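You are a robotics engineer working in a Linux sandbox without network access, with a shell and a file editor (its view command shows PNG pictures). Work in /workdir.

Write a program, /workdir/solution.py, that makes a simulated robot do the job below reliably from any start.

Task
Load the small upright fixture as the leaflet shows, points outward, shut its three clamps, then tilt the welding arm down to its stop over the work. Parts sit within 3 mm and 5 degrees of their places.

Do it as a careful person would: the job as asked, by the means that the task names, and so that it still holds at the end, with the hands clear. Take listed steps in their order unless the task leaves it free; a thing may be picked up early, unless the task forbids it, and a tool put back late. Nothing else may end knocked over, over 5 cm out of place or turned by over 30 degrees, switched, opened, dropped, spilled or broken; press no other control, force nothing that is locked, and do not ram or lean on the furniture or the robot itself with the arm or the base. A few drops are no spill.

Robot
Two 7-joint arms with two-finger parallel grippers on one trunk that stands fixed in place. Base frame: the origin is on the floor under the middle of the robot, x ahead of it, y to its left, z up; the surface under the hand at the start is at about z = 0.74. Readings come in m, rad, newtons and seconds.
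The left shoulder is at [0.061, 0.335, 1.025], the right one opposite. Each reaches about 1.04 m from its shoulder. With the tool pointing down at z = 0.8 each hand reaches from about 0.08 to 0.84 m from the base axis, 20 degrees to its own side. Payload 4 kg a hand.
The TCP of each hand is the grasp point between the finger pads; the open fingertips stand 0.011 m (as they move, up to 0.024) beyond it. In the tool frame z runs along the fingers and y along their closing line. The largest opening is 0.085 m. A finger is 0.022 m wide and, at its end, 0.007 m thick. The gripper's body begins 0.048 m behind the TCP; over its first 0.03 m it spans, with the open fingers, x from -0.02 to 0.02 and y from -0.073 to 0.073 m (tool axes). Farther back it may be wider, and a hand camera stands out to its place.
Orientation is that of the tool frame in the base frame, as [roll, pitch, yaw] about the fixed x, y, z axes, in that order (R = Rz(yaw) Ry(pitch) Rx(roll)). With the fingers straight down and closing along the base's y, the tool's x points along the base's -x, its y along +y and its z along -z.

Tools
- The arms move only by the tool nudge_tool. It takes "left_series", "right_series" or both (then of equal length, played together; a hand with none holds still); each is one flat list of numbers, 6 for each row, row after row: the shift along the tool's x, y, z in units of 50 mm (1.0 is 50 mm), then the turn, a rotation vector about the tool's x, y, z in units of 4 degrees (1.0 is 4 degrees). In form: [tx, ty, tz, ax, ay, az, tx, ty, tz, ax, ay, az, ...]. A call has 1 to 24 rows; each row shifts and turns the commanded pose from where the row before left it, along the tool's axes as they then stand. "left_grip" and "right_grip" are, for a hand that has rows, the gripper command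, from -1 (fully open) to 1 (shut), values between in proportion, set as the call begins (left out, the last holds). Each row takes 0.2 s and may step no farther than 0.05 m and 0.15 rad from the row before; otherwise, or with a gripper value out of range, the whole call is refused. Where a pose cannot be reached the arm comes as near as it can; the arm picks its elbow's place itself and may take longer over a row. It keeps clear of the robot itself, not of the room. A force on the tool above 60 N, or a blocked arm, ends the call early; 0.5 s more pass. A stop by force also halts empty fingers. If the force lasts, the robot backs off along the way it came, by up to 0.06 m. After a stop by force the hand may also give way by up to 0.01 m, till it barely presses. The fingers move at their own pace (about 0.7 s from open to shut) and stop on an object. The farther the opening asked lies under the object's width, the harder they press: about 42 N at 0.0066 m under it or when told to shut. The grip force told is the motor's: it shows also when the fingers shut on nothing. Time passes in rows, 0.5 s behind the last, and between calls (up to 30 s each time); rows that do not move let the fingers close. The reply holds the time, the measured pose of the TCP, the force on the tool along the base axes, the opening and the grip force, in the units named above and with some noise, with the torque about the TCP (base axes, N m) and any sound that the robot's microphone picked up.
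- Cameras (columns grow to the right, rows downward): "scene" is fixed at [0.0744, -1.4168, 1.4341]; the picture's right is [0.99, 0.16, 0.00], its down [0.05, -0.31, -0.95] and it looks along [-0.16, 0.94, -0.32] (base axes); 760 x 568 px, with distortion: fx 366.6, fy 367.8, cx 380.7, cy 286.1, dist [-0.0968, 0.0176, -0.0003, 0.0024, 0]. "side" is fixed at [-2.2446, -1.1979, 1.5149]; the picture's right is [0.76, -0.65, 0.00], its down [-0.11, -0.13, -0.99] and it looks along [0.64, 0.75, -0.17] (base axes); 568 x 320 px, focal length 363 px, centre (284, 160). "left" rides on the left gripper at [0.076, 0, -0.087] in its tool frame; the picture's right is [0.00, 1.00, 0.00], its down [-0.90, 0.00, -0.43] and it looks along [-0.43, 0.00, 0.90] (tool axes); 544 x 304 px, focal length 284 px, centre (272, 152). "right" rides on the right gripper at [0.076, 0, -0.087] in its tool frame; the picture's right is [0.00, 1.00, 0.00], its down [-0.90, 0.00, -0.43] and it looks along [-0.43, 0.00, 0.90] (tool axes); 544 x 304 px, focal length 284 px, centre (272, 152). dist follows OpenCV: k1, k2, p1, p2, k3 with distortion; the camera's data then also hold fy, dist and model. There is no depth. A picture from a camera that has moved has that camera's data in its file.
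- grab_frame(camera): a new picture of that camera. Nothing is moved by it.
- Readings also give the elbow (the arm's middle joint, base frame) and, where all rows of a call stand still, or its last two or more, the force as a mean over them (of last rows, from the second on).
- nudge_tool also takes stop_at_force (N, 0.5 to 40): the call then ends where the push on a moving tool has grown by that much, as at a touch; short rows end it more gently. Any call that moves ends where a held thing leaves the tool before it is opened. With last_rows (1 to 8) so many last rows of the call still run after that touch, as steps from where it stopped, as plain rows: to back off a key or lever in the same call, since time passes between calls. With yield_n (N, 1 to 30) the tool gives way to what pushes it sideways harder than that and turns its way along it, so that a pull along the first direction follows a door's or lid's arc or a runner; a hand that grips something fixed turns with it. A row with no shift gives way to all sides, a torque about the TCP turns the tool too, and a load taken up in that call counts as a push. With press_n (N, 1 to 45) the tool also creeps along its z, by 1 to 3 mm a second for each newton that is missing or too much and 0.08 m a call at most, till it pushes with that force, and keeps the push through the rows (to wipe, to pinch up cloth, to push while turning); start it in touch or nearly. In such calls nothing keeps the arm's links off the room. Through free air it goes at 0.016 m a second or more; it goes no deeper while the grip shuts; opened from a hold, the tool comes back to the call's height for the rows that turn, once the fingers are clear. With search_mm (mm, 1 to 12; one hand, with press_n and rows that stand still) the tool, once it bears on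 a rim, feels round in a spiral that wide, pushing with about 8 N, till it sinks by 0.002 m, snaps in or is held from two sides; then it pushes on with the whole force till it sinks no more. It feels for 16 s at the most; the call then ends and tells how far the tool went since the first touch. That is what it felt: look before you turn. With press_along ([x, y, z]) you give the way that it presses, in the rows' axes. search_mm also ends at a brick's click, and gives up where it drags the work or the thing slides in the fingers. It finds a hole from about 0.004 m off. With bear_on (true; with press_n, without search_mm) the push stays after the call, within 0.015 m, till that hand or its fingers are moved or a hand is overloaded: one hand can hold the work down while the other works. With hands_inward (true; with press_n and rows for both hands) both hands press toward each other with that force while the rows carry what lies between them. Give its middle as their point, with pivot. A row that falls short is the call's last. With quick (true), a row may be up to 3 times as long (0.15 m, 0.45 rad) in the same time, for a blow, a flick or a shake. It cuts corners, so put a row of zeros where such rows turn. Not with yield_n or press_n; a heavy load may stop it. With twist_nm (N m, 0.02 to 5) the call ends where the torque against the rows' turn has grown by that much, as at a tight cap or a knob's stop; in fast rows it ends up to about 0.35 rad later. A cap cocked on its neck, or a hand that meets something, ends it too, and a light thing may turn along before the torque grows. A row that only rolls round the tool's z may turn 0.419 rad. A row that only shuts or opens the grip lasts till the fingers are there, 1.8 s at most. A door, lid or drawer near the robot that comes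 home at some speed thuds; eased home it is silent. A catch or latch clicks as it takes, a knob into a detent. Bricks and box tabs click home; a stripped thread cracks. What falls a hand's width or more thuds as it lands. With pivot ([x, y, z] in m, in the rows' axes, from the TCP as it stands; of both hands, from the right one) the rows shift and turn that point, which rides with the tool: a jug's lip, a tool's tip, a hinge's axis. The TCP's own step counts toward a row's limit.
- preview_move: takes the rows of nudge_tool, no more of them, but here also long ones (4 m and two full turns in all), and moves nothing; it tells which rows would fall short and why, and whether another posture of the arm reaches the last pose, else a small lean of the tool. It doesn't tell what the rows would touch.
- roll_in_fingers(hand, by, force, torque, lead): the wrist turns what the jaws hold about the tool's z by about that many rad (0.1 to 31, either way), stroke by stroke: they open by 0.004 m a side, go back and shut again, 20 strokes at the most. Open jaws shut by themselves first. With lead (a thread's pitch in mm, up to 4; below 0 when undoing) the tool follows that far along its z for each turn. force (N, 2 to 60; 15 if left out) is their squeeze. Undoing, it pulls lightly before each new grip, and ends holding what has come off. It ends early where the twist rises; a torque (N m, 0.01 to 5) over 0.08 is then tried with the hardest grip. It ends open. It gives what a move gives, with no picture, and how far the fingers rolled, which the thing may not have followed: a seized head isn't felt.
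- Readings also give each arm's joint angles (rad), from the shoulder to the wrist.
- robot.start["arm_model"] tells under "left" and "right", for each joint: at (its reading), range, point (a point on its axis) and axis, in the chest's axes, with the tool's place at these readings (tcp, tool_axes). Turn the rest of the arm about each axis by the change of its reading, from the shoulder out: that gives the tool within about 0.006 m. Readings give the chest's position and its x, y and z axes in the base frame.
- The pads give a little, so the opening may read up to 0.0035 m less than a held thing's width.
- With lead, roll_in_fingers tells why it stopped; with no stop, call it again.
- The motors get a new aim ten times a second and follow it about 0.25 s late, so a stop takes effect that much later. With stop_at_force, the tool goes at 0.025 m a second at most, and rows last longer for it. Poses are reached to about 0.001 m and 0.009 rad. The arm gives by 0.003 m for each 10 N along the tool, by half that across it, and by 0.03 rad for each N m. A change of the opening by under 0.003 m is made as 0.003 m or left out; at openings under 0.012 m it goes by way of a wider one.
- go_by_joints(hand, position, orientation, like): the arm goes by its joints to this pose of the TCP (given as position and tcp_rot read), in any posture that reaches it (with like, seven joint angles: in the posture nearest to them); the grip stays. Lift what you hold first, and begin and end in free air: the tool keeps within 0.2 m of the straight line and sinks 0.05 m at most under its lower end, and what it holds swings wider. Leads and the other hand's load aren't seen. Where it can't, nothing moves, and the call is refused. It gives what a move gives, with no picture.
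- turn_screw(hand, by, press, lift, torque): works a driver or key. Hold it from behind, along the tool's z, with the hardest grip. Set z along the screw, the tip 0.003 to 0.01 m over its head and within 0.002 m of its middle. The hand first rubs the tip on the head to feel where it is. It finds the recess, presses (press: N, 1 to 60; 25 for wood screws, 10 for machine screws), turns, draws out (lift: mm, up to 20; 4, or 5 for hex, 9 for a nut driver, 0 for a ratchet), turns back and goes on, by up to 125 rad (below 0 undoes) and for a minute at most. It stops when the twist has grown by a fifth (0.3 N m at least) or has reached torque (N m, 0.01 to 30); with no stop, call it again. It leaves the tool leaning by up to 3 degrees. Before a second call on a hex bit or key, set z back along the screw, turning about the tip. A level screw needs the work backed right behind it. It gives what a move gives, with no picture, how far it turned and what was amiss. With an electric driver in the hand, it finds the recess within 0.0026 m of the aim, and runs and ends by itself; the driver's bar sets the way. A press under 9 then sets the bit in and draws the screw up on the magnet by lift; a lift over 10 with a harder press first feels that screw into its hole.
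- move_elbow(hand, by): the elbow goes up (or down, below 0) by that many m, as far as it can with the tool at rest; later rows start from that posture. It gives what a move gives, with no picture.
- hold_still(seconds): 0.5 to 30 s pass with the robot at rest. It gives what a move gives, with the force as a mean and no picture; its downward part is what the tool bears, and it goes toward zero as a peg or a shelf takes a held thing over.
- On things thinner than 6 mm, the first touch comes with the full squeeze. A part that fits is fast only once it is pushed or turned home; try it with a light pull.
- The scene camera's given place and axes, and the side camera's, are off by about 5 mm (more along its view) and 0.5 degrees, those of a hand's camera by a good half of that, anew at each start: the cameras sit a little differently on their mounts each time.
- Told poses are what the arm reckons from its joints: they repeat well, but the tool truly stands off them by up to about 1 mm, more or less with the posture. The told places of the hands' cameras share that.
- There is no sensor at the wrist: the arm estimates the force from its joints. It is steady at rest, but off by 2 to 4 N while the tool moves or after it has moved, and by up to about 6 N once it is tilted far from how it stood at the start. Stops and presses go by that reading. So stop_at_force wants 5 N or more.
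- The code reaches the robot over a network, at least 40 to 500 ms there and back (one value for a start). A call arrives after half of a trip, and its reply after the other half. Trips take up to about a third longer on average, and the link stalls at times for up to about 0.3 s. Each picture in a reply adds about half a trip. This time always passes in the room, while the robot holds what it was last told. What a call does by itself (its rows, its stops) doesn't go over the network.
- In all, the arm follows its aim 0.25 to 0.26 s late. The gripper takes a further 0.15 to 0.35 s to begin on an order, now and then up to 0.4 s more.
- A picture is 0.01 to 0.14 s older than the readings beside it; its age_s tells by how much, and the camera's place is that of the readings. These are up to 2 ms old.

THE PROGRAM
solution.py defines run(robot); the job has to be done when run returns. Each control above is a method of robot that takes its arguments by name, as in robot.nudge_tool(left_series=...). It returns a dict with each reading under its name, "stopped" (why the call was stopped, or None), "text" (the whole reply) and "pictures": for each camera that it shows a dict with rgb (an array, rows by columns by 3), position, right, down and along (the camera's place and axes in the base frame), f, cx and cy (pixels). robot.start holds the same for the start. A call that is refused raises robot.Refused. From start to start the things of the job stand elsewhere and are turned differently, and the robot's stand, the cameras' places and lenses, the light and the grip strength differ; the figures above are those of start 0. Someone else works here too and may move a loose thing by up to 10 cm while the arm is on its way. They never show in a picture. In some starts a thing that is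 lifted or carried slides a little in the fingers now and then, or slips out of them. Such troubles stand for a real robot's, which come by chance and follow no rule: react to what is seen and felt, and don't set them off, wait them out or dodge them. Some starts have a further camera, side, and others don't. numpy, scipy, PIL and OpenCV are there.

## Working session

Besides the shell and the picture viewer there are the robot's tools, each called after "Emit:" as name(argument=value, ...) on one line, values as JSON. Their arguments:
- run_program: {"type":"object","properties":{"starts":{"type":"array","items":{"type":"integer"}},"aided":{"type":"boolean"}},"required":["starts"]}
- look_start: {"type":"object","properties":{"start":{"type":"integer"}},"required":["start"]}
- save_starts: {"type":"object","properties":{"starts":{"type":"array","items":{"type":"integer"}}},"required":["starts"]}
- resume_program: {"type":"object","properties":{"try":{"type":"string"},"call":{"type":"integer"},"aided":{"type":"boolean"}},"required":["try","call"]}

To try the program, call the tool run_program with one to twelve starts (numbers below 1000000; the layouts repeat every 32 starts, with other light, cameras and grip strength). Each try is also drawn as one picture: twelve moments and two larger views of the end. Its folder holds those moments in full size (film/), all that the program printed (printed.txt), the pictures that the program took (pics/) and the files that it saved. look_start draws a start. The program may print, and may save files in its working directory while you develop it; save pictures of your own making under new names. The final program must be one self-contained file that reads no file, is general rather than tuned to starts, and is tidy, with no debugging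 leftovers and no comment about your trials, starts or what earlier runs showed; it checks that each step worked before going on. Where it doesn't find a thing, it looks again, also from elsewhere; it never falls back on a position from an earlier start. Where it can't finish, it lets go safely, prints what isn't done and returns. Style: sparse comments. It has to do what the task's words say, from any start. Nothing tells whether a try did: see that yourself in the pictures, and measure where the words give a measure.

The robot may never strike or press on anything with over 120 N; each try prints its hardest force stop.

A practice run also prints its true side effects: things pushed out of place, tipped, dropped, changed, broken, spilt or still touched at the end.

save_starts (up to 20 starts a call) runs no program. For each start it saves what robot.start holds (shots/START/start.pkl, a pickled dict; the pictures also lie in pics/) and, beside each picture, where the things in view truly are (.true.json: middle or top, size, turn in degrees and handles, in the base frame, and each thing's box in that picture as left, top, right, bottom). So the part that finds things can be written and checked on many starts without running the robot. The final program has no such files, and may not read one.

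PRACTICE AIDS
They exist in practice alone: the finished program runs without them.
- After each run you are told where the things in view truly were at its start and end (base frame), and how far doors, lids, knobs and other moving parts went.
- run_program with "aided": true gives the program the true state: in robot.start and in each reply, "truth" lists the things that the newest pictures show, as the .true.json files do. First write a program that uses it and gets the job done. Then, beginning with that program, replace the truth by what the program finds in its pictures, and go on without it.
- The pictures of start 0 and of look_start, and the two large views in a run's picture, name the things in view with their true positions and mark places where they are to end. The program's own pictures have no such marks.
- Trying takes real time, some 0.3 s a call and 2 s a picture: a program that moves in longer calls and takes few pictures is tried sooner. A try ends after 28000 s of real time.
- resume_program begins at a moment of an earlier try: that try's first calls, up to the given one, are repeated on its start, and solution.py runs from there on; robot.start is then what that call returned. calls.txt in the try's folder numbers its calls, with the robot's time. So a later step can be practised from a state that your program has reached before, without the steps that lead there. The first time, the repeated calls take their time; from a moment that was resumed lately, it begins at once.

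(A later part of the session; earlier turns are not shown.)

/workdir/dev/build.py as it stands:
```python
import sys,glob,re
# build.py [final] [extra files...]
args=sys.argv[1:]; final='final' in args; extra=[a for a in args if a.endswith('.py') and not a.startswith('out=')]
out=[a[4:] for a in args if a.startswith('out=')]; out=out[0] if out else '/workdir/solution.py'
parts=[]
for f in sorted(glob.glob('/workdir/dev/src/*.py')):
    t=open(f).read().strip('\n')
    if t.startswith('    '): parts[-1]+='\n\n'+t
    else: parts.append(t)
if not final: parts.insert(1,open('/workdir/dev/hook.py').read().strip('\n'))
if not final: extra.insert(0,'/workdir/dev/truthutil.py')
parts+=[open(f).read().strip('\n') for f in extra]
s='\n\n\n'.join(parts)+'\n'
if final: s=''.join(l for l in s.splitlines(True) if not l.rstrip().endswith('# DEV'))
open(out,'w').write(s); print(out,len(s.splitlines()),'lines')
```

View /workdir/start0/pics/000_scene.png

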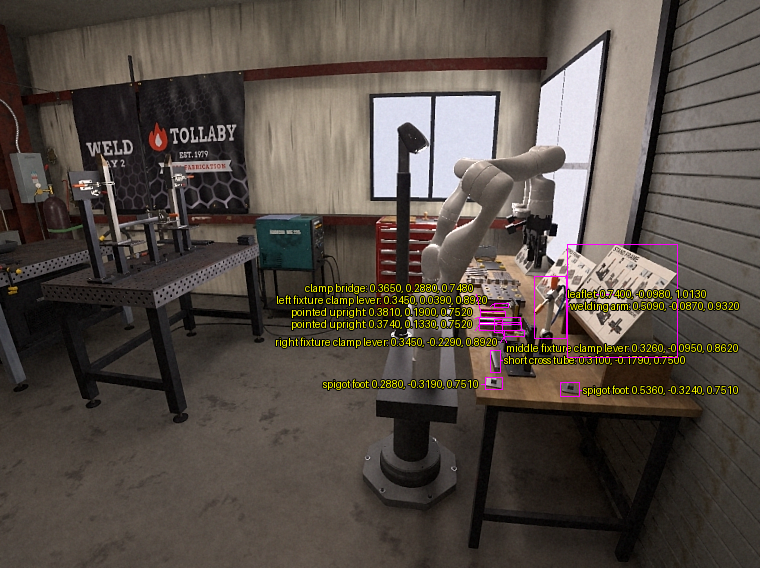

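```bash
cd /workdir; sed -n 384,425p runs/026_start140/log.txt | cut -c1-190 | grep -v "trial\|fits"
```

```text
   #160 t=348 cpu=38 nudge {'left_series': 12, 'stop_at_force': 10} -> [ -8.6 -75.6 227.3] [-0.3 -0.1  0.3] w=25.0 F=[-0.91 -0.5  -4.6 ]  LOAD [ 0.8  0.2 -0.7  0.3  0. ] 
   #161 t=349 cpu=38 hold_ {'seconds': 0.5} -> [ -8.9 -75.8 227.6] [-0.3 -0.2  0.2] w=25.0 F=[-0.91 -0.4  -5.  ]  LOAD [ 0.6 -0.1 -1.4  0.2  0. ] 
   #162 grab left
   shot 25 hold upright
register [-0.42  0.18  0.6   0.06  0.    0.02] 646 0.89 [(0.89, 0.7), (0.88, 0.7)]
hold [-0.06  0.02  0.05] [-0.04  0.02 -0.01] ERR [ 0.8  0.1 -1.4  0.2  0. ]
   #163 t=351 cpu=39 nudge {'left_series': 1, 'stop_at_force': 10} -> [ -7.9 -74.7 228.7] [-0.3 -0.2  0.3] w=25.0 F=[-0.8  0.1 -4. ]  LOAD [ 0.8  0.1 -0.4  0.2  0. ] 
   #164 t=352 cpu=39 nudge {'left_series': 3, 'stop_at_force': 7} -> [ -6.8 -75.8 223.3] [-0.3 -0.1  0.2] w=25.0 F=[ 0.8  0.6 -3.5]  LOAD [ 0.8 -0.  -0.8  0.2  1. ] 
   #165 t=353 cpu=39 nudge {'left_series': 3, 'stop_at_force': 7} -> [ -7.  -75.7 219. ] [ 0.1  0.2 -0.3] w=25.0 F=[ 0.7  0.4 -2.7]  LOAD [ 1.1  0.5 -1.1 -0.3  0. ] 
   #166 t=355 cpu=39 nudge {'left_series': 6, 'stop_at_force': 7} -> [ -8.3 -75.9 213.7] [-0.3 -0.1  0.3] w=25.0 F=[ 0.2  0.1 -2.6] stopped in row 6 (left hand): the force on the tool change
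   #167 t=357 cpu=39 nudge {'left_series': 3, 'stop_at_force': 7} -> [ -6.9 -76.2 213.6] [-0.2  0.1  0.3] w=25.0 F=[-0.1 -0.2 -2.3] stopped in row 3 (left hand): the force on the tool change
lowered to 16.79
   #168 t=358 cpu=39 nudge {'left_series': 4} -> [ -7.2 -75.7 225.1] [-0.2  0.2  0.3] w=25.0 F=[ 1.5  0.8 -4.6]  LOAD [ 2.  -0.8 -1.   0.2  0. ] 
   #169 t=359 cpu=39 hold_ {'seconds': 0.5} -> [ -7.2 -75.7 225.1] [-0.2  0.2  0.3] w=25.0 F=[ 1.4  0.9 -4.5]  LOAD [ 2.  -0.8 -1.   0.2  0. ] 
   #170 grab left
   shot 26 hold upright
register [-0.5  -0.01  0.55  0.06  0.01  0.02] 648 0.9 [(0.9, 0.7), (0.9, 0.7)]
hold [ 0.13  0.01 -0.05] [-0.01 -0.6   0.  ] ERR [ 1.1 -0.8 -1.1  0.2  0. ]
   #171 t=361 cpu=40 nudge {'left_series': 1, 'stop_at_force': 10} -> [ -9.  -75.4 225.5] [-0.  -0.9  0. ] w=25.0 F=[ 0.1 -0.1 -4. ]  LOAD [ 0.8 -0.2 -0.6 -0.   1. ] 
   #172 t=362 cpu=40 nudge {'left_series': 3, 'stop_at_force': 7} -> [ -9.9 -76.3 220.4] [ 0.1 -0.7  0. ] w=25.0 F=[ 0.2  0.4 -3.7]  LOAD [ 0.7  0.  -0.7 -0.   1. ] 
   #173 t=363 cpu=40 nudge {'left_series': 3, 'stop_at_force': 7} -> [ -8.2 -75.9 216.2] [-0.3 -0.3  0. ] w=25.0 F=[ 0.2  0.  -3.3]  LOAD [ 0.9 -0.  -0.9 -0.   0. ] 
   #174 t=365 cpu=40 nudge {'left_series': 4, 'stop_at_force': 7} -> [ -9.1 -76.1 213.6] [-0.2 -0.7  0. ] w=25.0 F=[-0.3  0.7 -2.1] stopped in row 4 (left hand): the force on the tool change
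   #175 t=366 cpu=40 nudge {'left_series': 3, 'stop_at_force': 7} -> [ -8.9 -76.  213.6] [-0.2 -0.6  0. ] w=25.0 F=[-0.2  0.5 -2.6] stopped in row 3 (left hand): the force on the tool change
lowered to 16.81
   #176 t=368 cpu=40 nudge {'left_series': 4} -> [ -9.  -75.7 225.7] [-0.2 -0.7  0. ] w=25.0 F=[ 0.19 -0.3  -4.7 ]  LOAD [ 0.6  0.3 -1.4 -0.   1. ] 
   #177 t=369 cpu=40 hold_ {'seconds': 0.5} -> [ -9.  -75.7 225.4] [-0.2 -0.6  0. ] w=25.0 F=[ 0.09 -0.4  -4.7 ]  LOAD [ 0.5 -0.7 -0.7 -0.   1. ] 
   #178 grab left
   shot 27 hold upright
register [-0.53  0.02  0.55  0.04  0.02  0.03] 650 0.91 [(0.91, 0.4), (0.91, 0.4)]
hold [ 0.95  0.07 -0.69] [-0.11 -0.5   0.  ] ERR [-0.9  0.4 -0.  -0.   1. ]
   #179 t=370 cpu=41 nudge {'left_series': 1, 'stop_at_force': 10} -> [ -8.9 -75.7 225.4] [-0.2 -0.6  0. ] w=25.0 F=[ 0.1 -0.4 -4.6]  LOAD [-0.9 -0.6 -0.  -0.   1. ] 
   #180 t=372 cpu=41 nudge {'left_series': 3, 'stop_at_force': 7} -> [ -9.8 -76.6 220.7] [-0.5 -1.6  0. ] w=25.0 F=[ 0.2  1.2 -4.3]  LOAD [-0.6  0.2 -0.6 -0.   2. ] 
   #181 t=373 cpu=41 nudge {'left_series': 3, 'stop_at_force': 7} -> [ -9.9 -75.9 216.7] [-0.2 -1.2  0. ] w=25.0 F=[ 1.7 -0.5 -3.8]  LOAD [-0.3  0.2 -0.7 -0.   1. ] 
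   #182 t=375 cpu=41 nudge {'left_series': 5, 'stop_at_force': 7} -> [ -9.  -75.4 208.5] [-0.4 -1.   0. ] w=25.0 F=[ 0.9 -1.2 -3.9]  LOAD [-0.5 -0.5  0.1 -0.   1. ] 
   #183 t=376 cpu=41 nudge {'left_series': 4, 'stop_at_force': 7} -> [ -9.2 -75.9 201.9] [-0.3 -0.9  0. ] w=25.0 F=[ 0.6  0.3 -2.7]  LOAD [-0.9  0.1 -0.5 -0.   1. ] 
   #184 t=378 cpu=41 nudge {'left_series': 5, 'stop_at_force': 7} -> [ -9.2 -76.1 197.9] [-0.3 -1.   0.1] w=25.0 F=[ 1.2 -0.1 -2.7] stopped in row 5 (left hand): the force on the tool change
lowered to 1.81
   #185 t=380 cpu=41 nudge {'left_series': 5, 'left_grip': 0.08235294117647063} -> [ -9.2 -76.1 197.9] [-0.3 -1.   0.1] w=38.6 F=[ 1.1 -0.4  0.1]   
   #186 t=385 cpu=41 nudge {'left_series': 24, 'stop_at_force': 12} -> [-76.3 -77.8 207.1] [-0.3 -0.9  0. ] w=38.6 F=[ 0.3  0.3 -0. ]   
```

```bash
cd /workdir; cp -r dev/src dev/src_v7; python dev/build.py final; python dev/lint.py solution.py; grep -n "DEV\|log(\|truth\|open(" solution.py; cp solution.py dev/final_v7.py
```

```text
/workdir/solution.py 2328 lines
once: []
undefined: set()
attrs never read: set()
long: 0
665:        r, g, b = np.moveaxis(np.log(cv2.GaussianBlur(rgb, (0, 0), 0.8) + 6), 2, 0)
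```

Emit:
run_program(starts=[141,142,143,144,145,146,147,148,149,160,161,162])

```text
start 141: the program ran to its end; ended at 896 s after 395 calls; force stops 0; side effects: none; picture: runs/027_start141/film.png
truly, at the start (base frame, m): spigot foot middle [0.325, -0.124, 0.751], turned 79.0 degrees; pointed upright middle [0.504, 0.179, 0.752], turned -93.0 degrees; spigot foot middle [0.374, -0.26, 0.751], turned -85.0 degrees; pointed upright middle [0.466, 0.234, 0.752], turned -92.0 degrees; short cross tube middle [0.341, 0.083, 0.75], turned -108.0 degrees; left fixture clamp lever middle [0.395, 0.089, 0.892], turned to 98.0 degrees (shut 0.0, open 98.0); left fixture clamp plunger middle [0.436, 0.073, 0.892], slid to 0.0121 (shut -0.001, open 0.014); right fixture clamp plunger middle [0.436, -0.163, 0.892], slid to 0.0121 (shut -0.001, open 0.014); right fixture clamp lever middle [0.395, -0.179, 0.892], turned to 98.0 degrees (shut 0.0, open 98.0); welding arm middle [0.559, -0.037, 0.932], turned to 0.0 degrees (shut 0.0, open 50.0); middle fixture clamp lever middle [0.376, -0.045, 0.862], turned to 98.0 degrees (shut 0.0, open 98.0); middle fixture clamp plunger middle [0.392, -0.045, 0.822], slid to 0.0121 (shut -0.001, open 0.014); clamp bridge middle [0.415, 0.338, 0.748], turned -90.0 degrees; leaflet middle [0.783, -0.049, 1.013], turned -91.0 degrees; star nut middle [0.535, 0.33, 0.751], turned -90.0 degrees; clamp bridge middle [0.415, 0.395, 0.748], turned -90.0 degrees
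truly, at the end (base frame, m): spigot foot middle [0.435, -0.12, 0.781], turned 180.0 degrees; pointed upright middle [0.434, -0.12, 0.869], turned 90.0 degrees; spigot foot middle [0.435, 0.03, 0.781], turned 180.0 degrees; pointed upright middle [0.434, 0.03, 0.869], turned -90.0 degrees; short cross tube middle [0.432, -0.045, 0.82], turned -90.0 degrees
truly, parts that move: left fixture clamp lever turns from 0 (shut) to 98 (open) degrees: 98 at the start, -0 to 98 on the way, -0 at the end; left fixture clamp plunger slides from -1 (shut) to 14 (open) mm: 12.1 at the start, 0 to 12.1 on the way, 0 at the end; right fixture clamp plunger slides from -1 (shut) to 14 (open) mm: 12.1 at the start, 0 to 12.1 on the way, 0 at the end; right fixture clamp lever turns from 0 (shut) to 98 (open) degrees: 98 at the start, -0 to 98 on the way, -0 at the end; welding arm turns from 0 (shut) to 50 (open) degrees: 0 at the start, 0 to 50 on the way, 50 at the end; middle fixture clamp lever turns from 0 (shut) to 98 (open) degrees: 98 at the start, -0 to 98 on the way, -0 at the end; middle fixture clamp plunger slides from -1 (shut) to 14 (open) mm: 12.1 at the start, 0 to 12.1 on the way, 0 at the end
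load the right foot: the foot is not where it was
The fixture is loaded and clamped, the welding arm is down.

start 142: the program ran to its end; ended at 827 s after 389 calls; force stops 0; side effects: none; picture: runs/027_start142/film.png
truly, at the start (base frame, m): spigot foot middle [0.51, -0.276, 0.751], turned -16.0 degrees; pointed upright middle [0.543, 0.177, 0.752], turned -89.0 degrees; spigot foot middle [0.665, -0.108, 0.751], turned 6.0 degrees; pointed upright middle [0.564, 0.256, 0.752], turned -83.0 degrees; short cross tube middle [0.394, -0.251, 0.75], turned 92.0 degrees; left fixture clamp lever middle [0.445, 0.089, 0.892], turned to 98.0 degrees (shut 0.0, open 98.0); left fixture clamp plunger middle [0.486, 0.073, 0.892], slid to 0.0121 (shut -0.001, open 0.014); right fixture clamp lever middle [0.445, -0.179, 0.892], turned to 98.0 degrees (shut 0.0, open 98.0); right fixture clamp plunger middle [0.486, -0.162, 0.892], slid to 0.0121 (shut -0.001, open 0.014); welding arm middle [0.609, -0.037, 0.932], turned to 0.0 degrees (shut 0.0, open 50.0); middle fixture clamp lever middle [0.426, -0.045, 0.862], turned to 98.0 degrees (shut 0.0, open 98.0); middle fixture clamp plunger middle [0.442, -0.045, 0.822], slid to 0.0121 (shut -0.001, open 0.014); clamp bridge middle [0.465, 0.338, 0.748], turned -90.0 degrees; star nut middle [0.585, 0.33, 0.751], turned -90.0 degrees; clamp bridge middle [0.465, 0.395, 0.748], turned -90.0 degrees
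truly, at the end (base frame, m): spigot foot middle [0.485, -0.12, 0.781], turned 0.0 degrees; pointed upright middle [0.484, -0.12, 0.869], turned 90.0 degrees; spigot foot middle [0.485, 0.031, 0.781], turned 0.0 degrees; pointed upright middle [0.485, 0.03, 0.869], turned -90.0 degrees; short cross tube middle [0.482, -0.044, 0.82], turned 90.0 degrees
truly, parts that move: left fixture clamp lever turns from 0 (shut) to 98 (open) degrees: 98 at the start, -0 to 98 on the way, -0 at the end; left fixture clamp plunger slides from -1 (shut) to 14 (open) mm: 12.1 at the start, 0 to 12.1 on the way, 0 at the end; right fixture clamp lever turns from 0 (shut) to 98 (open) degrees: 98 at the start, -0 to 98 on the way, -0 at the end; right fixture clamp plunger slides from -1 (shut) to 14 (open) mm: 12.1 at the start, 0 to 12.1 on the way, 0 at the end; welding arm turns from 0 (shut) to 50 (open) degrees: 0 at the start, 0 to 50 on the way, 50 at the end; middle fixture clamp lever turns from 0 (shut) to 98 (open) degrees: 98 at the start, -0 to 98 on the way, -0 at the end; middle fixture clamp plunger slides from -1 (shut) to 14 (open) mm: 12.1 at the start, 0 to 12.2 on the way, 0 at the end
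The fixture is loaded and clamped, the welding arm is down.

start 143: the program ran to its end; ended at 760 s after 364 calls; force stops 0; side effects: none; picture: runs/027_start143/film.png
truly, at the start (base frame, m): spigot foot middle [0.33, -0.252, 0.751], turned 68.0 degrees; pointed upright middle [0.422, 0.071, 0.752], turned -79.0 degrees; spigot foot middle [0.346, -0.363, 0.751], turned -150.0 degrees; pointed upright middle [0.499, 0.168, 0.752], turned -101.0 degrees; short cross tube middle [0.326, -0.093, 0.75], turned 72.0 degrees; right fixture clamp plunger middle [0.436, -0.262, 0.892], slid to 0.0121 (shut -0.001, open 0.014); right fixture clamp lever middle [0.395, -0.279, 0.892], turned to 98.0 degrees (shut 0.0, open 98.0); welding arm middle [0.559, -0.137, 0.932], turned to 0.0 degrees (shut 0.0, open 50.0); middle fixture clamp lever middle [0.376, -0.145, 0.862], turned to 98.0 degrees (shut 0.0, open 98.0); left fixture clamp plunger middle [0.436, -0.027, 0.892], slid to 0.0121 (shut -0.001, open 0.014); left fixture clamp lever middle [0.395, -0.011, 0.892], turned to 98.0 degrees (shut 0.0, open 98.0); middle fixture clamp plunger middle [0.392, -0.145, 0.822], slid to 0.0121 (shut -0.001, open 0.014); leaflet middle [0.794, -0.145, 1.013], turned -90.0 degrees
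truly, at the end (base frame, m): spigot foot middle [0.435, -0.22, 0.781], turned 90.0 degrees; pointed upright middle [0.435, -0.22, 0.869], turned 90.0 degrees; spigot foot middle [0.435, -0.069, 0.781], turned -90.0 degrees; pointed upright middle [0.434, -0.07, 0.869], turned -90.0 degrees; short cross tube middle [0.432, -0.145, 0.82], turned 90.0 degrees; locating peg middle [0.355, 0.685, 0.772], turned -90.0 degrees
truly, parts that move: right fixture clamp plunger slides from -1 (shut) to 14 (open) mm: 12.1 at the start, 0 to 12.1 on the way, 0 at the end; right fixture clamp lever turns from 0 (shut) to 98 (open) degrees: 98 at the start, -0 to 98 on the way, -0 at the end; welding arm turns from 0 (shut) to 50 (open) degrees: 0 at the start, 0 to 50 on the way, 50 at the end; middle fixture clamp lever turns from 0 (shut) to 98 (open) degrees: 98 at the start, -0 to 98 on the way, -0 at the end; left fixture clamp plunger slides from -1 (shut) to 14 (open) mm: 12.1 at the start, 0 to 12.1 on the way, 0 at the end; left fixture clamp lever turns from 0 (shut) to 98 (open) degrees: 98 at the start, -0 to 98 on the way, -0 at the end; middle fixture clamp plunger slides from -1 (shut) to 14 (open) mm: 12.1 at the start, 0 to 12.1 on the way, 0 at the end
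The fixture is loaded and clamped, the welding arm is down.

start 144: the program ran to its end; ended at 912 s after 404 calls; force stops 0; side effects: none; picture: runs/027_start144/film.png
truly, at the start (base frame, m): spigot foot middle [0.441, -0.262, 0.751], turned -131.0 degrees; pointed upright middle [0.569, 0.153, 0.752], turned -100.0 degrees; spigot foot middle [0.616, -0.237, 0.751], turned 112.0 degrees; pointed upright middle [0.516, 0.244, 0.752], turned -81.0 degrees; short cross tube middle [0.374, 0.033, 0.75], turned 107.0 degrees; right fixture clamp lever middle [0.445, -0.179, 0.892], turned to 98.0 degrees (shut 0.0, open 98.0); right fixture clamp plunger middle [0.486, -0.163, 0.892], slid to 0.0121 (shut -0.001, open 0.014); middle fixture clamp lever middle [0.426, -0.045, 0.862], turned to 98.0 degrees (shut 0.0, open 98.0); welding arm middle [0.609, -0.037, 0.932], turned to 0.0 degrees (shut 0.0, open 50.0); left fixture clamp lever middle [0.445, 0.089, 0.892], turned to 98.0 degrees (shut 0.0, open 98.0); left fixture clamp plunger middle [0.486, 0.073, 0.892], slid to 0.0121 (shut -0.001, open 0.014); middle fixture clamp plunger middle [0.442, -0.045, 0.822], slid to 0.0121 (shut -0.001, open 0.014); clamp bridge middle [0.465, 0.338, 0.748], turned -90.0 degrees; leaflet middle [0.844, -0.045, 1.013], turned -90.0 degrees
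truly, at the end (base frame, m): spigot foot middle [0.485, -0.12, 0.781], turned -90.0 degrees; pointed upright middle [0.485, -0.12, 0.869], turned 90.0 degrees; spigot foot middle [0.485, 0.03, 0.781], turned 180.0 degrees; pointed upright middle [0.485, 0.03, 0.869], turned -90.0 degrees; short cross tube middle [0.482, -0.044, 0.82], turned 90.0 degrees
truly, parts that move: right fixture clamp lever turns from 0 (shut) to 98 (open) degrees: 98 at the start, -0 to 98 on the way, -0 at the end; right fixture clamp plunger slides from -1 (shut) to 14 (open) mm: 12.1 at the start, 0 to 12.1 on the way, 0 at the end; middle fixture clamp lever turns from 0 (shut) to 98 (open) degrees: 98 at the start, -0 to 98 on the way, -0 at the end; welding arm turns from 0 (shut) to 50 (open) degrees: 0 at the start, 0 to 50 on the way, 50 at the end; left fixture clamp lever turns from 0 (shut) to 98 (open) degrees: 98 at the start, -0 to 98 on the way, -0 at the end; left fixture clamp plunger slides from -1 (shut) to 14 (open) mm: 12.1 at the start, 0 to 12.1 on the way, 0 at the end; middle fixture clamp plunger slides from -1 (shut) to 14 (open) mm: 12.1 at the start, 0 to 12.1 on the way, 0 at the end
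The fixture is loaded and clamped, the welding arm is down.

start 145: the program ran to its end; ended at 874 s after 388 calls; force stops 0; side effects: none; picture: runs/027_start145/film.png
truly, at the start (base frame, m): spigot foot middle [0.429, -0.237, 0.751], turned 160.0 degrees; pointed upright middle [0.543, 0.16, 0.752], turned -84.0 degrees; spigot foot middle [0.686, -0.287, 0.751], turned -19.0 degrees; pointed upright middle [0.629, 0.244, 0.752], turned -93.0 degrees; short cross tube middle [0.41, 0.05, 0.75], turned 91.0 degrees; right fixture clamp lever middle [0.495, -0.179, 0.892], turned to 98.0 degrees (shut 0.0, open 98.0); left fixture clamp lever middle [0.495, 0.089, 0.892], turned to 98.0 degrees (shut 0.0, open 98.0); right fixture clamp plunger middle [0.536, -0.163, 0.892], slid to 0.0121 (shut -0.001, open 0.014); left fixture clamp plunger middle [0.536, 0.073, 0.892], slid to 0.0121 (shut -0.001, open 0.014); middle fixture clamp lever middle [0.476, -0.045, 0.862], turned to 98.0 degrees (shut 0.0, open 98.0); middle fixture clamp plunger middle [0.492, -0.045, 0.822], slid to 0.0121 (shut -0.001, open 0.014); welding arm middle [0.659, -0.037, 0.932], turned to 0.0 degrees (shut 0.0, open 50.0); clamp bridge middle [0.515, 0.338, 0.748], turned -90.0 degrees; clamp bridge middle [0.515, 0.395, 0.748], turned -90.0 degrees; star nut middle [0.635, 0.33, 0.751], turned -90.0 degrees; star nut middle [0.635, 0.395, 0.751], turned -90.0 degrees
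truly, at the end (base frame, m): spigot foot middle [0.535, -0.12, 0.781], turned -180.0 degrees; pointed upright middle [0.535, -0.12, 0.869], turned 90.0 degrees; pointed upright middle [0.534, 0.03, 0.868], turned -90.0 degrees; short cross tube middle [0.532, -0.044, 0.82], turned 90.0 degrees
truly, parts that move: right fixture clamp lever turns from 0 (shut) to 98 (open) degrees: 98 at the start, -0 to 98 on the way, -0 at the end; left fixture clamp lever turns from 0 (shut) to 98 (open) degrees: 98 at the start, -0 to 98 on the way, -0 at the end; right fixture clamp plunger slides from -1 (shut) to 14 (open) mm: 12.1 at the start, 0 to 12.1 on the way, 0 at the end; left fixture clamp plunger slides from -1 (shut) to 14 (open) mm: 12.1 at the start, 0 to 12.1 on the way, 0 at the end; middle fixture clamp lever turns from 0 (shut) to 98 (open) degrees: 98 at the start, -0 to 98 on the way, -0 at the end; middle fixture clamp plunger slides from -1 (shut) to 14 (open) mm: 12.1 at the start, 0 to 12.1 on the way, 0 at the end; welding arm turns from 0 (shut) to 50 (open) degrees: 0 at the start, 0 to 50 on the way, 50 at the end
The fixture is loaded and clamped, the welding arm is down.

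start 146: the program ran to its end; ended at 929 s after 424 calls; force stops 0; side effects: none; picture: runs/027_start146/film.png
truly, at the start (base frame, m): spigot foot middle [0.695, -0.544, 0.751], turned -105.0 degrees; pointed upright middle [0.605, -0.134, 0.752], turned -76.0 degrees; spigot foot middle [0.477, -0.533, 0.751], turned 23.0 degrees; pointed upright middle [0.602, -0.037, 0.752], turned -85.0 degrees; short cross tube middle [0.483, -0.34, 0.75], turned -114.0 degrees; right fixture clamp lever middle [0.545, -0.479, 0.892], turned to 98.0 degrees (shut 0.0, open 98.0); right fixture clamp plunger middle [0.586, -0.463, 0.892], slid to 0.0121 (shut -0.001, open 0.014); left fixture clamp lever middle [0.545, -0.211, 0.892], turned to 98.0 degrees (shut 0.0, open 98.0); left fixture clamp plunger middle [0.586, -0.227, 0.892], slid to 0.0121 (shut -0.001, open 0.014); middle fixture clamp lever middle [0.526, -0.345, 0.862], turned to 98.0 degrees (shut 0.0, open 98.0); middle fixture clamp plunger middle [0.542, -0.345, 0.822], slid to 0.0121 (shut -0.001, open 0.014); clamp bridge middle [0.565, 0.038, 0.748], turned -90.0 degrees; welding arm middle [0.709, -0.337, 0.932], turned to 0.0 degrees (shut 0.0, open 50.0); clamp bridge middle [0.565, 0.095, 0.748], turned -90.0 degrees; star nut middle [0.685, 0.03, 0.751], turned -90.0 degrees; star nut middle [0.685, 0.095, 0.751], turned -90.0 degrees
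truly, at the end (base frame, m): spigot foot middle [0.585, -0.27, 0.781], turned -90.0 degrees; pointed upright middle [0.585, -0.42, 0.869], turned 90.0 degrees; spigot foot middle [0.585, -0.42, 0.781], turned 0.0 degrees; pointed upright middle [0.585, -0.27, 0.869], turned -90.0 degrees; short cross tube middle [0.582, -0.345, 0.82], turned -90.0 degrees
truly, parts that move: right fixture clamp lever turns from 0 (shut) to 98 (open) degrees: 98 at the start, -0 to 98 on the way, -0 at the end; right fixture clamp plunger slides from -1 (shut) to 14 (open) mm: 12.1 at the start, 0 to 12.1 on the way, 0 at the end; left fixture clamp lever turns from 0 (shut) to 98 (open) degrees: 98 at the start, -0 to 98 on the way, -0 at the end; left fixture clamp plunger slides from -1 (shut) to 14 (open) mm: 12.1 at the start, 0 to 12.1 on the way, 0 at the end; middle fixture clamp lever turns from 0 (shut) to 98 (open) degrees: 98 at the start, -0 to 98 on the way, -0 at the end; middle fixture clamp plunger slides from -1 (shut) to 14 (open) mm: 12.1 at the start, 0 to 12.1 on the way, 0 at the end; welding arm turns from 0 (shut) to 50 (open) degrees: 0 at the start, 0 to 50 on the way, 50 at the end
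The fixture is loaded and clamped, the welding arm is down.

start 147: the program ran to its end; ended at 842 s after 401 calls; force stops 0; side effects: none; picture: runs/027_start147/film.png
truly, at the start (base frame, m): spigot foot middle [0.431, -0.248, 0.751], turned -125.0 degrees; pointed upright middle [0.504, 0.12, 0.752], turned -78.0 degrees; spigot foot middle [0.646, -0.314, 0.751], turned 20.0 degrees; pointed upright middle [0.566, 0.206, 0.752], turned -81.0 degrees; short cross tube middle [0.422, -0.121, 0.75], turned 106.0 degrees; right fixture clamp lever middle [0.495, -0.229, 0.892], turned to 98.0 degrees (shut 0.0, open 98.0); right fixture clamp plunger middle [0.536, -0.213, 0.892], slid to 0.0121 (shut -0.001, open 0.014); left fixture clamp lever middle [0.495, 0.039, 0.892], turned to 98.0 degrees (shut 0.0, open 98.0); left fixture clamp plunger middle [0.536, 0.023, 0.892], slid to 0.0121 (shut -0.001, open 0.014); middle fixture clamp lever middle [0.476, -0.095, 0.862], turned to 98.0 degrees (shut 0.0, open 98.0); middle fixture clamp plunger middle [0.492, -0.095, 0.822], slid to 0.0121 (shut -0.001, open 0.014); welding arm middle [0.659, -0.087, 0.932], turned to 0.0 degrees (shut 0.0, open 50.0); clamp bridge middle [0.515, 0.288, 0.748], turned -90.0 degrees
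truly, at the end (base frame, m): spigot foot middle [0.535, -0.17, 0.781], turned -90.0 degrees; pointed upright middle [0.534, -0.17, 0.869], turned 90.0 degrees; spigot foot middle [0.535, -0.02, 0.781], turned 0.0 degrees; pointed upright middle [0.534, -0.02, 0.869], turned -90.0 degrees; short cross tube middle [0.532, -0.094, 0.82], turned 90.0 degrees
truly, parts that move: right fixture clamp lever turns from 0 (shut) to 98 (open) degrees: 98 at the start, -0 to 98 on the way, -0 at the end; right fixture clamp plunger slides from -1 (shut) to 14 (open) mm: 12.1 at the start, 0 to 12.1 on the way, 0 at the end; left fixture clamp lever turns from 0 (shut) to 98 (open) degrees: 98 at the start, -0 to 98 on the way, -0 at the end; left fixture clamp plunger slides from -1 (shut) to 14 (open) mm: 12.1 at the start, 0 to 12.1 on the way, 0 at the end; middle fixture clamp lever turns from 0 (shut) to 98 (open) degrees: 98 at the start, -0 to 98 on the way, -0 at the end; middle fixture clamp plunger slides from -1 (shut) to 14 (open) mm: 12.1 at the start, 0 to 12.1 on the way, 0 at the end; welding arm turns from 0 (shut) to 50 (open) degrees: 0 at the start, 0 to 50 on the way, 50 at the end
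The fixture is loaded and clamped, the welding arm is down.

start 148: the program ran to its end; ended at 859 s after 413 calls; force stops 0; side effects: none; picture: runs/027_start148/film.png
truly, at the start (base frame, m): spigot foot middle [0.749, -0.245, 0.751], turned 120.0 degrees; pointed upright middle [0.555, 0.192, 0.752], turned -93.0 degrees; spigot foot middle [0.485, -0.287, 0.751], turned -21.0 degrees; pointed upright middle [0.567, 0.25, 0.752], turned -85.0 degrees; short cross tube middle [0.498, 0.039, 0.75], turned -106.0 degrees; right fixture clamp lever middle [0.545, -0.179, 0.892], turned to 98.0 degrees (shut 0.0, open 98.0); right fixture clamp plunger middle [0.586, -0.163, 0.892], slid to 0.0121 (shut -0.001, open 0.014); left fixture clamp lever middle [0.545, 0.089, 0.892], turned to 98.0 degrees (shut 0.0, open 98.0); middle fixture clamp lever middle [0.526, -0.045, 0.862], turned to 98.0 degrees (shut 0.0, open 98.0); left fixture clamp plunger middle [0.586, 0.073, 0.892], slid to 0.0121 (shut -0.001, open 0.014); middle fixture clamp plunger middle [0.542, -0.045, 0.822], slid to 0.0121 (shut -0.001, open 0.014); welding arm middle [0.709, -0.037, 0.932], turned to 0.0 degrees (shut 0.0, open 50.0); clamp bridge middle [0.565, 0.338, 0.748], turned -90.0 degrees; clamp bridge middle [0.565, 0.395, 0.748], turned -90.0 degrees
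truly, at the end (base frame, m): spigot foot middle [0.585, 0.03, 0.781], turned 90.0 degrees; pointed upright middle [0.584, -0.12, 0.869], turned 90.0 degrees; spigot foot middle [0.585, -0.12, 0.781], turned 0.0 degrees; pointed upright middle [0.585, 0.03, 0.869], turned -90.0 degrees; short cross tube middle [0.582, -0.045, 0.82], turned -90.0 degrees
truly, parts that move: right fixture clamp lever turns from 0 (shut) to 98 (open) degrees: 98 at the start, -0 to 98 on the way, -0 at the end; right fixture clamp plunger slides from -1 (shut) to 14 (open) mm: 12.1 at the start, 0 to 12.1 on the way, 0 at the end; left fixture clamp lever turns from 0 (shut) to 98 (open) degrees: 98 at the start, -0 to 98 on the way, -0 at the end; middle fixture clamp lever turns from 0 (shut) to 98 (open) degrees: 98 at the start, -0 to 98 on the way, -0 at the end; left fixture clamp plunger slides from -1 (shut) to 14 (open) mm: 12.1 at the start, 0 to 12.1 on the way, 0 at the end; middle fixture clamp plunger slides from -1 (shut) to 14 (open) mm: 12.1 at the start, 0 to 12.1 on the way, 0 at the end; welding arm turns from 0 (shut) to 50 (open) degrees: 0 at the start, 0 to 50 on the way, 50 at the end
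The fixture is loaded and clamped, the welding arm is down.

start 149: the program ran to its end; ended at 987 s after 469 calls; force stops 0; side effects: none; picture: runs/027_start149/film.png
truly, at the start (base frame, m): spigot foot middle [0.426, -0.327, 0.751], turned -144.0 degrees; pointed upright middle [0.465, 0.126, 0.752], turned -90.0 degrees; spigot foot middle [0.583, -0.31, 0.751], turned 67.0 degrees; pointed upright middle [0.44, 0.19, 0.752], turned -96.0 degrees; short cross tube middle [0.374, -0.04, 0.75], turned -66.0 degrees; left fixture clamp lever middle [0.445, 0.039, 0.892], turned to 98.0 degrees (shut 0.0, open 98.0); left fixture clamp plunger middle [0.486, 0.023, 0.892], slid to 0.0121 (shut -0.001, open 0.014); right fixture clamp lever middle [0.445, -0.229, 0.892], turned to 98.0 degrees (shut 0.0, open 98.0); right fixture clamp plunger middle [0.486, -0.212, 0.892], slid to 0.0121 (shut -0.001, open 0.014); welding arm middle [0.609, -0.087, 0.932], turned to 0.0 degrees (shut 0.0, open 50.0); middle fixture clamp lever middle [0.426, -0.095, 0.862], turned to 98.0 degrees (shut 0.0, open 98.0); middle fixture clamp plunger middle [0.442, -0.095, 0.822], slid to 0.0121 (shut -0.001, open 0.014); clamp bridge middle [0.465, 0.288, 0.748], turned -90.0 degrees; star nut middle [0.585, 0.28, 0.751], turned -90.0 degrees; clamp bridge middle [0.465, 0.345, 0.748], turned -90.0 degrees; star nut middle [0.585, 0.345, 0.751], turned -90.0 degrees
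truly, at the end (base frame, m): spigot foot middle [0.485, -0.17, 0.781], turned -90.0 degrees; pointed upright middle [0.484, -0.17, 0.869], turned 90.0 degrees; spigot foot middle [0.485, -0.019, 0.781], turned 90.0 degrees; pointed upright middle [0.485, -0.02, 0.869], turned -90.0 degrees; short cross tube middle [0.482, -0.094, 0.82], turned -90.0 degrees
truly, parts that move: left fixture clamp lever turns from 0 (shut) to 98 (open) degrees: 98 at the start, -0 to 98 on the way, -0 at the end; left fixture clamp plunger slides from -1 (shut) to 14 (open) mm: 12.1 at the start, 0 to 12.1 on the way, 0 at the end; right fixture clamp lever turns from 0 (shut) to 98 (open) degrees: 98 at the start, -0 to 98 on the way, -0 at the end; right fixture clamp plunger slides from -1 (shut) to 14 (open) mm: 12.1 at the start, 0 to 12.1 on the way, 0 at the end; welding arm turns from 0 (shut) to 50 (open) degrees: 0 at the start, 0 to 50 on the way, 50 at the end; middle fixture clamp lever turns from 0 (shut) to 98 (open) degrees: 98 at the start, -0 to 98 on the way, -0 at the end; middle fixture clamp plunger slides from -1 (shut) to 14 (open) mm: 12.1 at the start, 0 to 12.1 on the way, 0 at the end
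load the right foot: the foot slipped out
load the left foot: the foot slipped out
The fixture is loaded and clamped, the welding arm is down.

start 160: the program ran to its end; ended at 1158 s after 469 calls; force stops 0; side effects: none; picture: runs/027_start160/film.png
truly, at the start (base frame, m): spigot foot middle [0.288, -0.319, 0.751], turned -101.0 degrees; pointed upright middle [0.374, 0.133, 0.752], turned -88.0 degrees; spigot foot middle [0.536, -0.324, 0.751], turned 168.0 degrees; pointed upright middle [0.381, 0.19, 0.752], turned -92.0 degrees; short cross tube middle [0.31, -0.179, 0.75], turned -90.0 degrees; left fixture clamp plunger middle [0.386, 0.023, 0.892], slid to 0.0121 (shut -0.001, open 0.014); left fixture clamp lever middle [0.345, 0.039, 0.892], turned to 98.0 degrees (shut 0.0, open 98.0); welding arm middle [0.509, -0.087, 0.932], turned to 0.0 degrees (shut 0.0, open 50.0); middle fixture clamp lever middle [0.326, -0.095, 0.862], turned to 98.0 degrees (shut 0.0, open 98.0); right fixture clamp plunger middle [0.386, -0.212, 0.892], slid to 0.0121 (shut -0.001, open 0.014); right fixture clamp lever middle [0.345, -0.229, 0.892], turned to 98.0 degrees (shut 0.0, open 98.0); leaflet middle [0.74, -0.098, 1.013], turned -90.0 degrees; star nut middle [0.485, 0.28, 0.751], turned -90.0 degrees; clamp bridge middle [0.365, 0.288, 0.748], turned -90.0 degrees; star nut middle [0.485, 0.345, 0.751], turned -90.0 degrees; clamp bridge middle [0.365, 0.345, 0.748], turned -90.0 degrees
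truly, at the end (base frame, m): spigot foot middle [0.385, -0.17, 0.781], turned -90.0 degrees; pointed upright middle [0.385, -0.17, 0.868], turned 90.0 degrees; spigot foot middle [0.385, -0.019, 0.781], turned -90.0 degrees; pointed upright middle [0.385, -0.02, 0.869], turned -90.0 degrees; short cross tube middle [0.382, -0.095, 0.82], turned -90.0 degrees; locating peg middle [0.305, 0.735, 0.772], turned -90.0 degrees; locating peg middle [0.353, 0.735, 0.772], turned -90.0 degrees
truly, parts that move: left fixture clamp plunger slides from -1 (shut) to 14 (open) mm: 12.1 at the start, 0 to 12.1 on the way, 0 at the end; left fixture clamp lever turns from 0 (shut) to 98 (open) degrees: 98 at the start, -0 to 98 on the way, -0 at the end; welding arm turns from 0 (shut) to 50 (open) degrees: 0 at the start, 0 to 50 on the way, 50 at the end; middle fixture clamp lever turns from 0 (shut) to 98 (open) degrees: 98 at the start, -0 to 98 on the way, -0 at the end; right fixture clamp plunger slides from -1 (shut) to 14 (open) mm: 12.1 at the start, 0 to 12.1 on the way, 0 at the end; right fixture clamp lever turns from 0 (shut) to 98 (open) degrees: 98 at the start, -0 to 98 on the way, -0 at the end; middle fixture clamp plunger slides from -1 (shut) to 14 (open) mm: 12.1 at the start, 0 to 12.1 on the way, 0 at the end
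The fixture is loaded and clamped, the welding arm is down.

start 161: the program ran to its end; ended at 1113 s after 495 calls; force stops 0; side effects: none; picture: runs/027_start161/film.png
truly, at the start (base frame, m): spigot foot middle [0.351, -0.346, 0.751], turned 37.0 degrees; pointed upright middle [0.358, 0.114, 0.752], turned -87.0 degrees; spigot foot middle [0.556, -0.221, 0.751], turned 10.0 degrees; pointed upright middle [0.366, 0.191, 0.752], turned -103.0 degrees; short cross tube middle [0.283, 0.012, 0.75], turned -98.0 degrees; right fixture clamp plunger middle [0.386, -0.212, 0.892], slid to 0.0121 (shut -0.001, open 0.014); left fixture clamp plunger middle [0.386, 0.023, 0.892], slid to 0.0121 (shut -0.001, open 0.014); right fixture clamp lever middle [0.345, -0.229, 0.892], turned to 98.0 degrees (shut 0.0, open 98.0); left fixture clamp lever middle [0.345, 0.039, 0.892], turned to 98.0 degrees (shut 0.0, open 98.0); welding arm middle [0.509, -0.087, 0.932], turned to 0.0 degrees (shut 0.0, open 50.0); middle fixture clamp lever middle [0.326, -0.095, 0.862], turned to 98.0 degrees (shut 0.0, open 98.0); middle fixture clamp plunger middle [0.342, -0.095, 0.822], slid to 0.0121 (shut -0.001, open 0.014); star nut middle [0.485, 0.28, 0.751], turned -90.0 degrees; leaflet middle [0.744, -0.095, 1.013], turned -90.0 degrees; clamp bridge middle [0.365, 0.288, 0.748], turned -90.0 degrees; star nut middle [0.485, 0.345, 0.751], turned -90.0 degrees
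truly, at the end (base frame, m): spigot foot middle [0.385, -0.019, 0.781], turned -90.0 degrees; pointed upright middle [0.384, -0.17, 0.868], turned 90.0 degrees; spigot foot middle [0.385, -0.17, 0.781], turned 90.0 degrees; pointed upright middle [0.384, -0.02, 0.869], turned -90.0 degrees; short cross tube middle [0.382, -0.095, 0.82], turned -90.0 degrees; locating peg middle [0.305, 0.735, 0.772], turned -90.0 degrees; locating peg middle [0.353, 0.735, 0.772], turned -90.0 degrees
truly, parts that move: right fixture clamp plunger slides from -1 (shut) to 14 (open) mm: 12.1 at the start, 0 to 12.1 on the way, 0 at the end; left fixture clamp plunger slides from -1 (shut) to 14 (open) mm: 12.1 at the start, 0 to 12.1 on the way, 0 at the end; right fixture clamp lever turns from 0 (shut) to 98 (open) degrees: 98 at the start, -0 to 98 on the way, -0 at the end; left fixture clamp lever turns from 0 (shut) to 98 (open) degrees: 98 at the start, -0 to 98 on the way, -0 at the end; welding arm turns from 0 (shut) to 50 (open) degrees: 0 at the start, 0 to 50 on the way, 49.9 at the end; middle fixture clamp lever turns from 0 (shut) to 98 (open) degrees: 98 at the start, -0 to 98 on the way, -0 at the end; middle fixture clamp plunger slides from -1 (shut) to 14 (open) mm: 12.1 at the start, 0 to 12.1 on the way, 0 at the end
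load the right foot: the foot slipped out
load the left foot: the foot slipped out
load the left upright: the upright slipped out
The fixture is loaded and clamped, the welding arm is down.

start 162: the program ran to its end; ended at 1044 s after 476 calls; force stops 0; side effects: none; picture: runs/027_start162/film.png
truly, at the start (base frame, m): spigot foot middle [0.658, -0.472, 0.751], turned 41.0 degrees; pointed upright middle [0.624, -0.187, 0.752], turned -95.0 degrees; spigot foot middle [0.493, -0.618, 0.751], turned -136.0 degrees; pointed upright middle [0.55, -0.114, 0.752], turned -99.0 degrees; short cross tube middle [0.43, -0.392, 0.75], turned 92.0 degrees; right fixture clamp lever middle [0.495, -0.529, 0.892], turned to 98.0 degrees (shut 0.0, open 98.0); left fixture clamp lever middle [0.495, -0.261, 0.892], turned to 98.0 degrees (shut 0.0, open 98.0); right fixture clamp plunger middle [0.536, -0.513, 0.892], slid to 0.0121 (shut -0.001, open 0.014); left fixture clamp plunger middle [0.536, -0.277, 0.892], slid to 0.0121 (shut -0.001, open 0.014); middle fixture clamp lever middle [0.476, -0.395, 0.862], turned to 98.0 degrees (shut 0.0, open 98.0); clamp bridge middle [0.515, -0.012, 0.748], turned -90.0 degrees; star nut middle [0.635, -0.02, 0.751], turned -90.0 degrees; clamp bridge middle [0.515, 0.045, 0.748], turned -90.0 degrees; middle fixture clamp plunger middle [0.492, -0.395, 0.822], slid to 0.0121 (shut -0.001, open 0.014); star nut middle [0.635, 0.045, 0.751], turned -90.0 degrees; welding arm middle [0.659, -0.387, 0.932], turned to 0.0 degrees (shut 0.0, open 50.0)
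truly, at the end (base frame, m): spigot foot middle [0.535, -0.32, 0.781], turned 0.0 degrees; pointed upright middle [0.534, -0.32, 0.869], turned -90.0 degrees; spigot foot middle [0.535, -0.47, 0.781], turned -180.0 degrees; pointed upright middle [0.534, -0.47, 0.869], turned 90.0 degrees; short cross tube middle [0.532, -0.396, 0.82], turned 90.0 degrees; right fixture clamp lever middle [0.521, -0.581, 0.892], turned to -0.0 degrees (shut 0.0, open 98.0)
truly, parts that move: right fixture clamp lever turns from 0 (shut) to 98 (open) degrees: 98 at the start, -0 to 98 on the way, -0 at the end; left fixture clamp lever turns from 0 (shut) to 98 (open) degrees: 98 at the start, -0 to 98 on the way, -0 at the end; right fixture clamp plunger slides from -1 (shut) to 14 (open) mm: 12.1 at the start, 0 to 12.1 on the way, 0 at the end; left fixture clamp plunger slides from -1 (shut) to 14 (open) mm: 12.1 at the start, 0 to 12.1 on the way, 0 at the end; middle fixture clamp lever turns from 0 (shut) to 98 (open) degrees: 98 at the start, -0 to 98 on the way, -0 at the end; middle fixture clamp plunger slides from -1 (shut) to 14 (open) mm: 12.1 at the start, 0 to 12.1 on the way, 0 at the end; welding arm turns from 0 (shut) to 50 (open) degrees: 0 at the start, 0 to 50 on the way, 50 at the end
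load the left upright: the upright is not where it was
The fixture is loaded and clamped, the welding arm is down.
```

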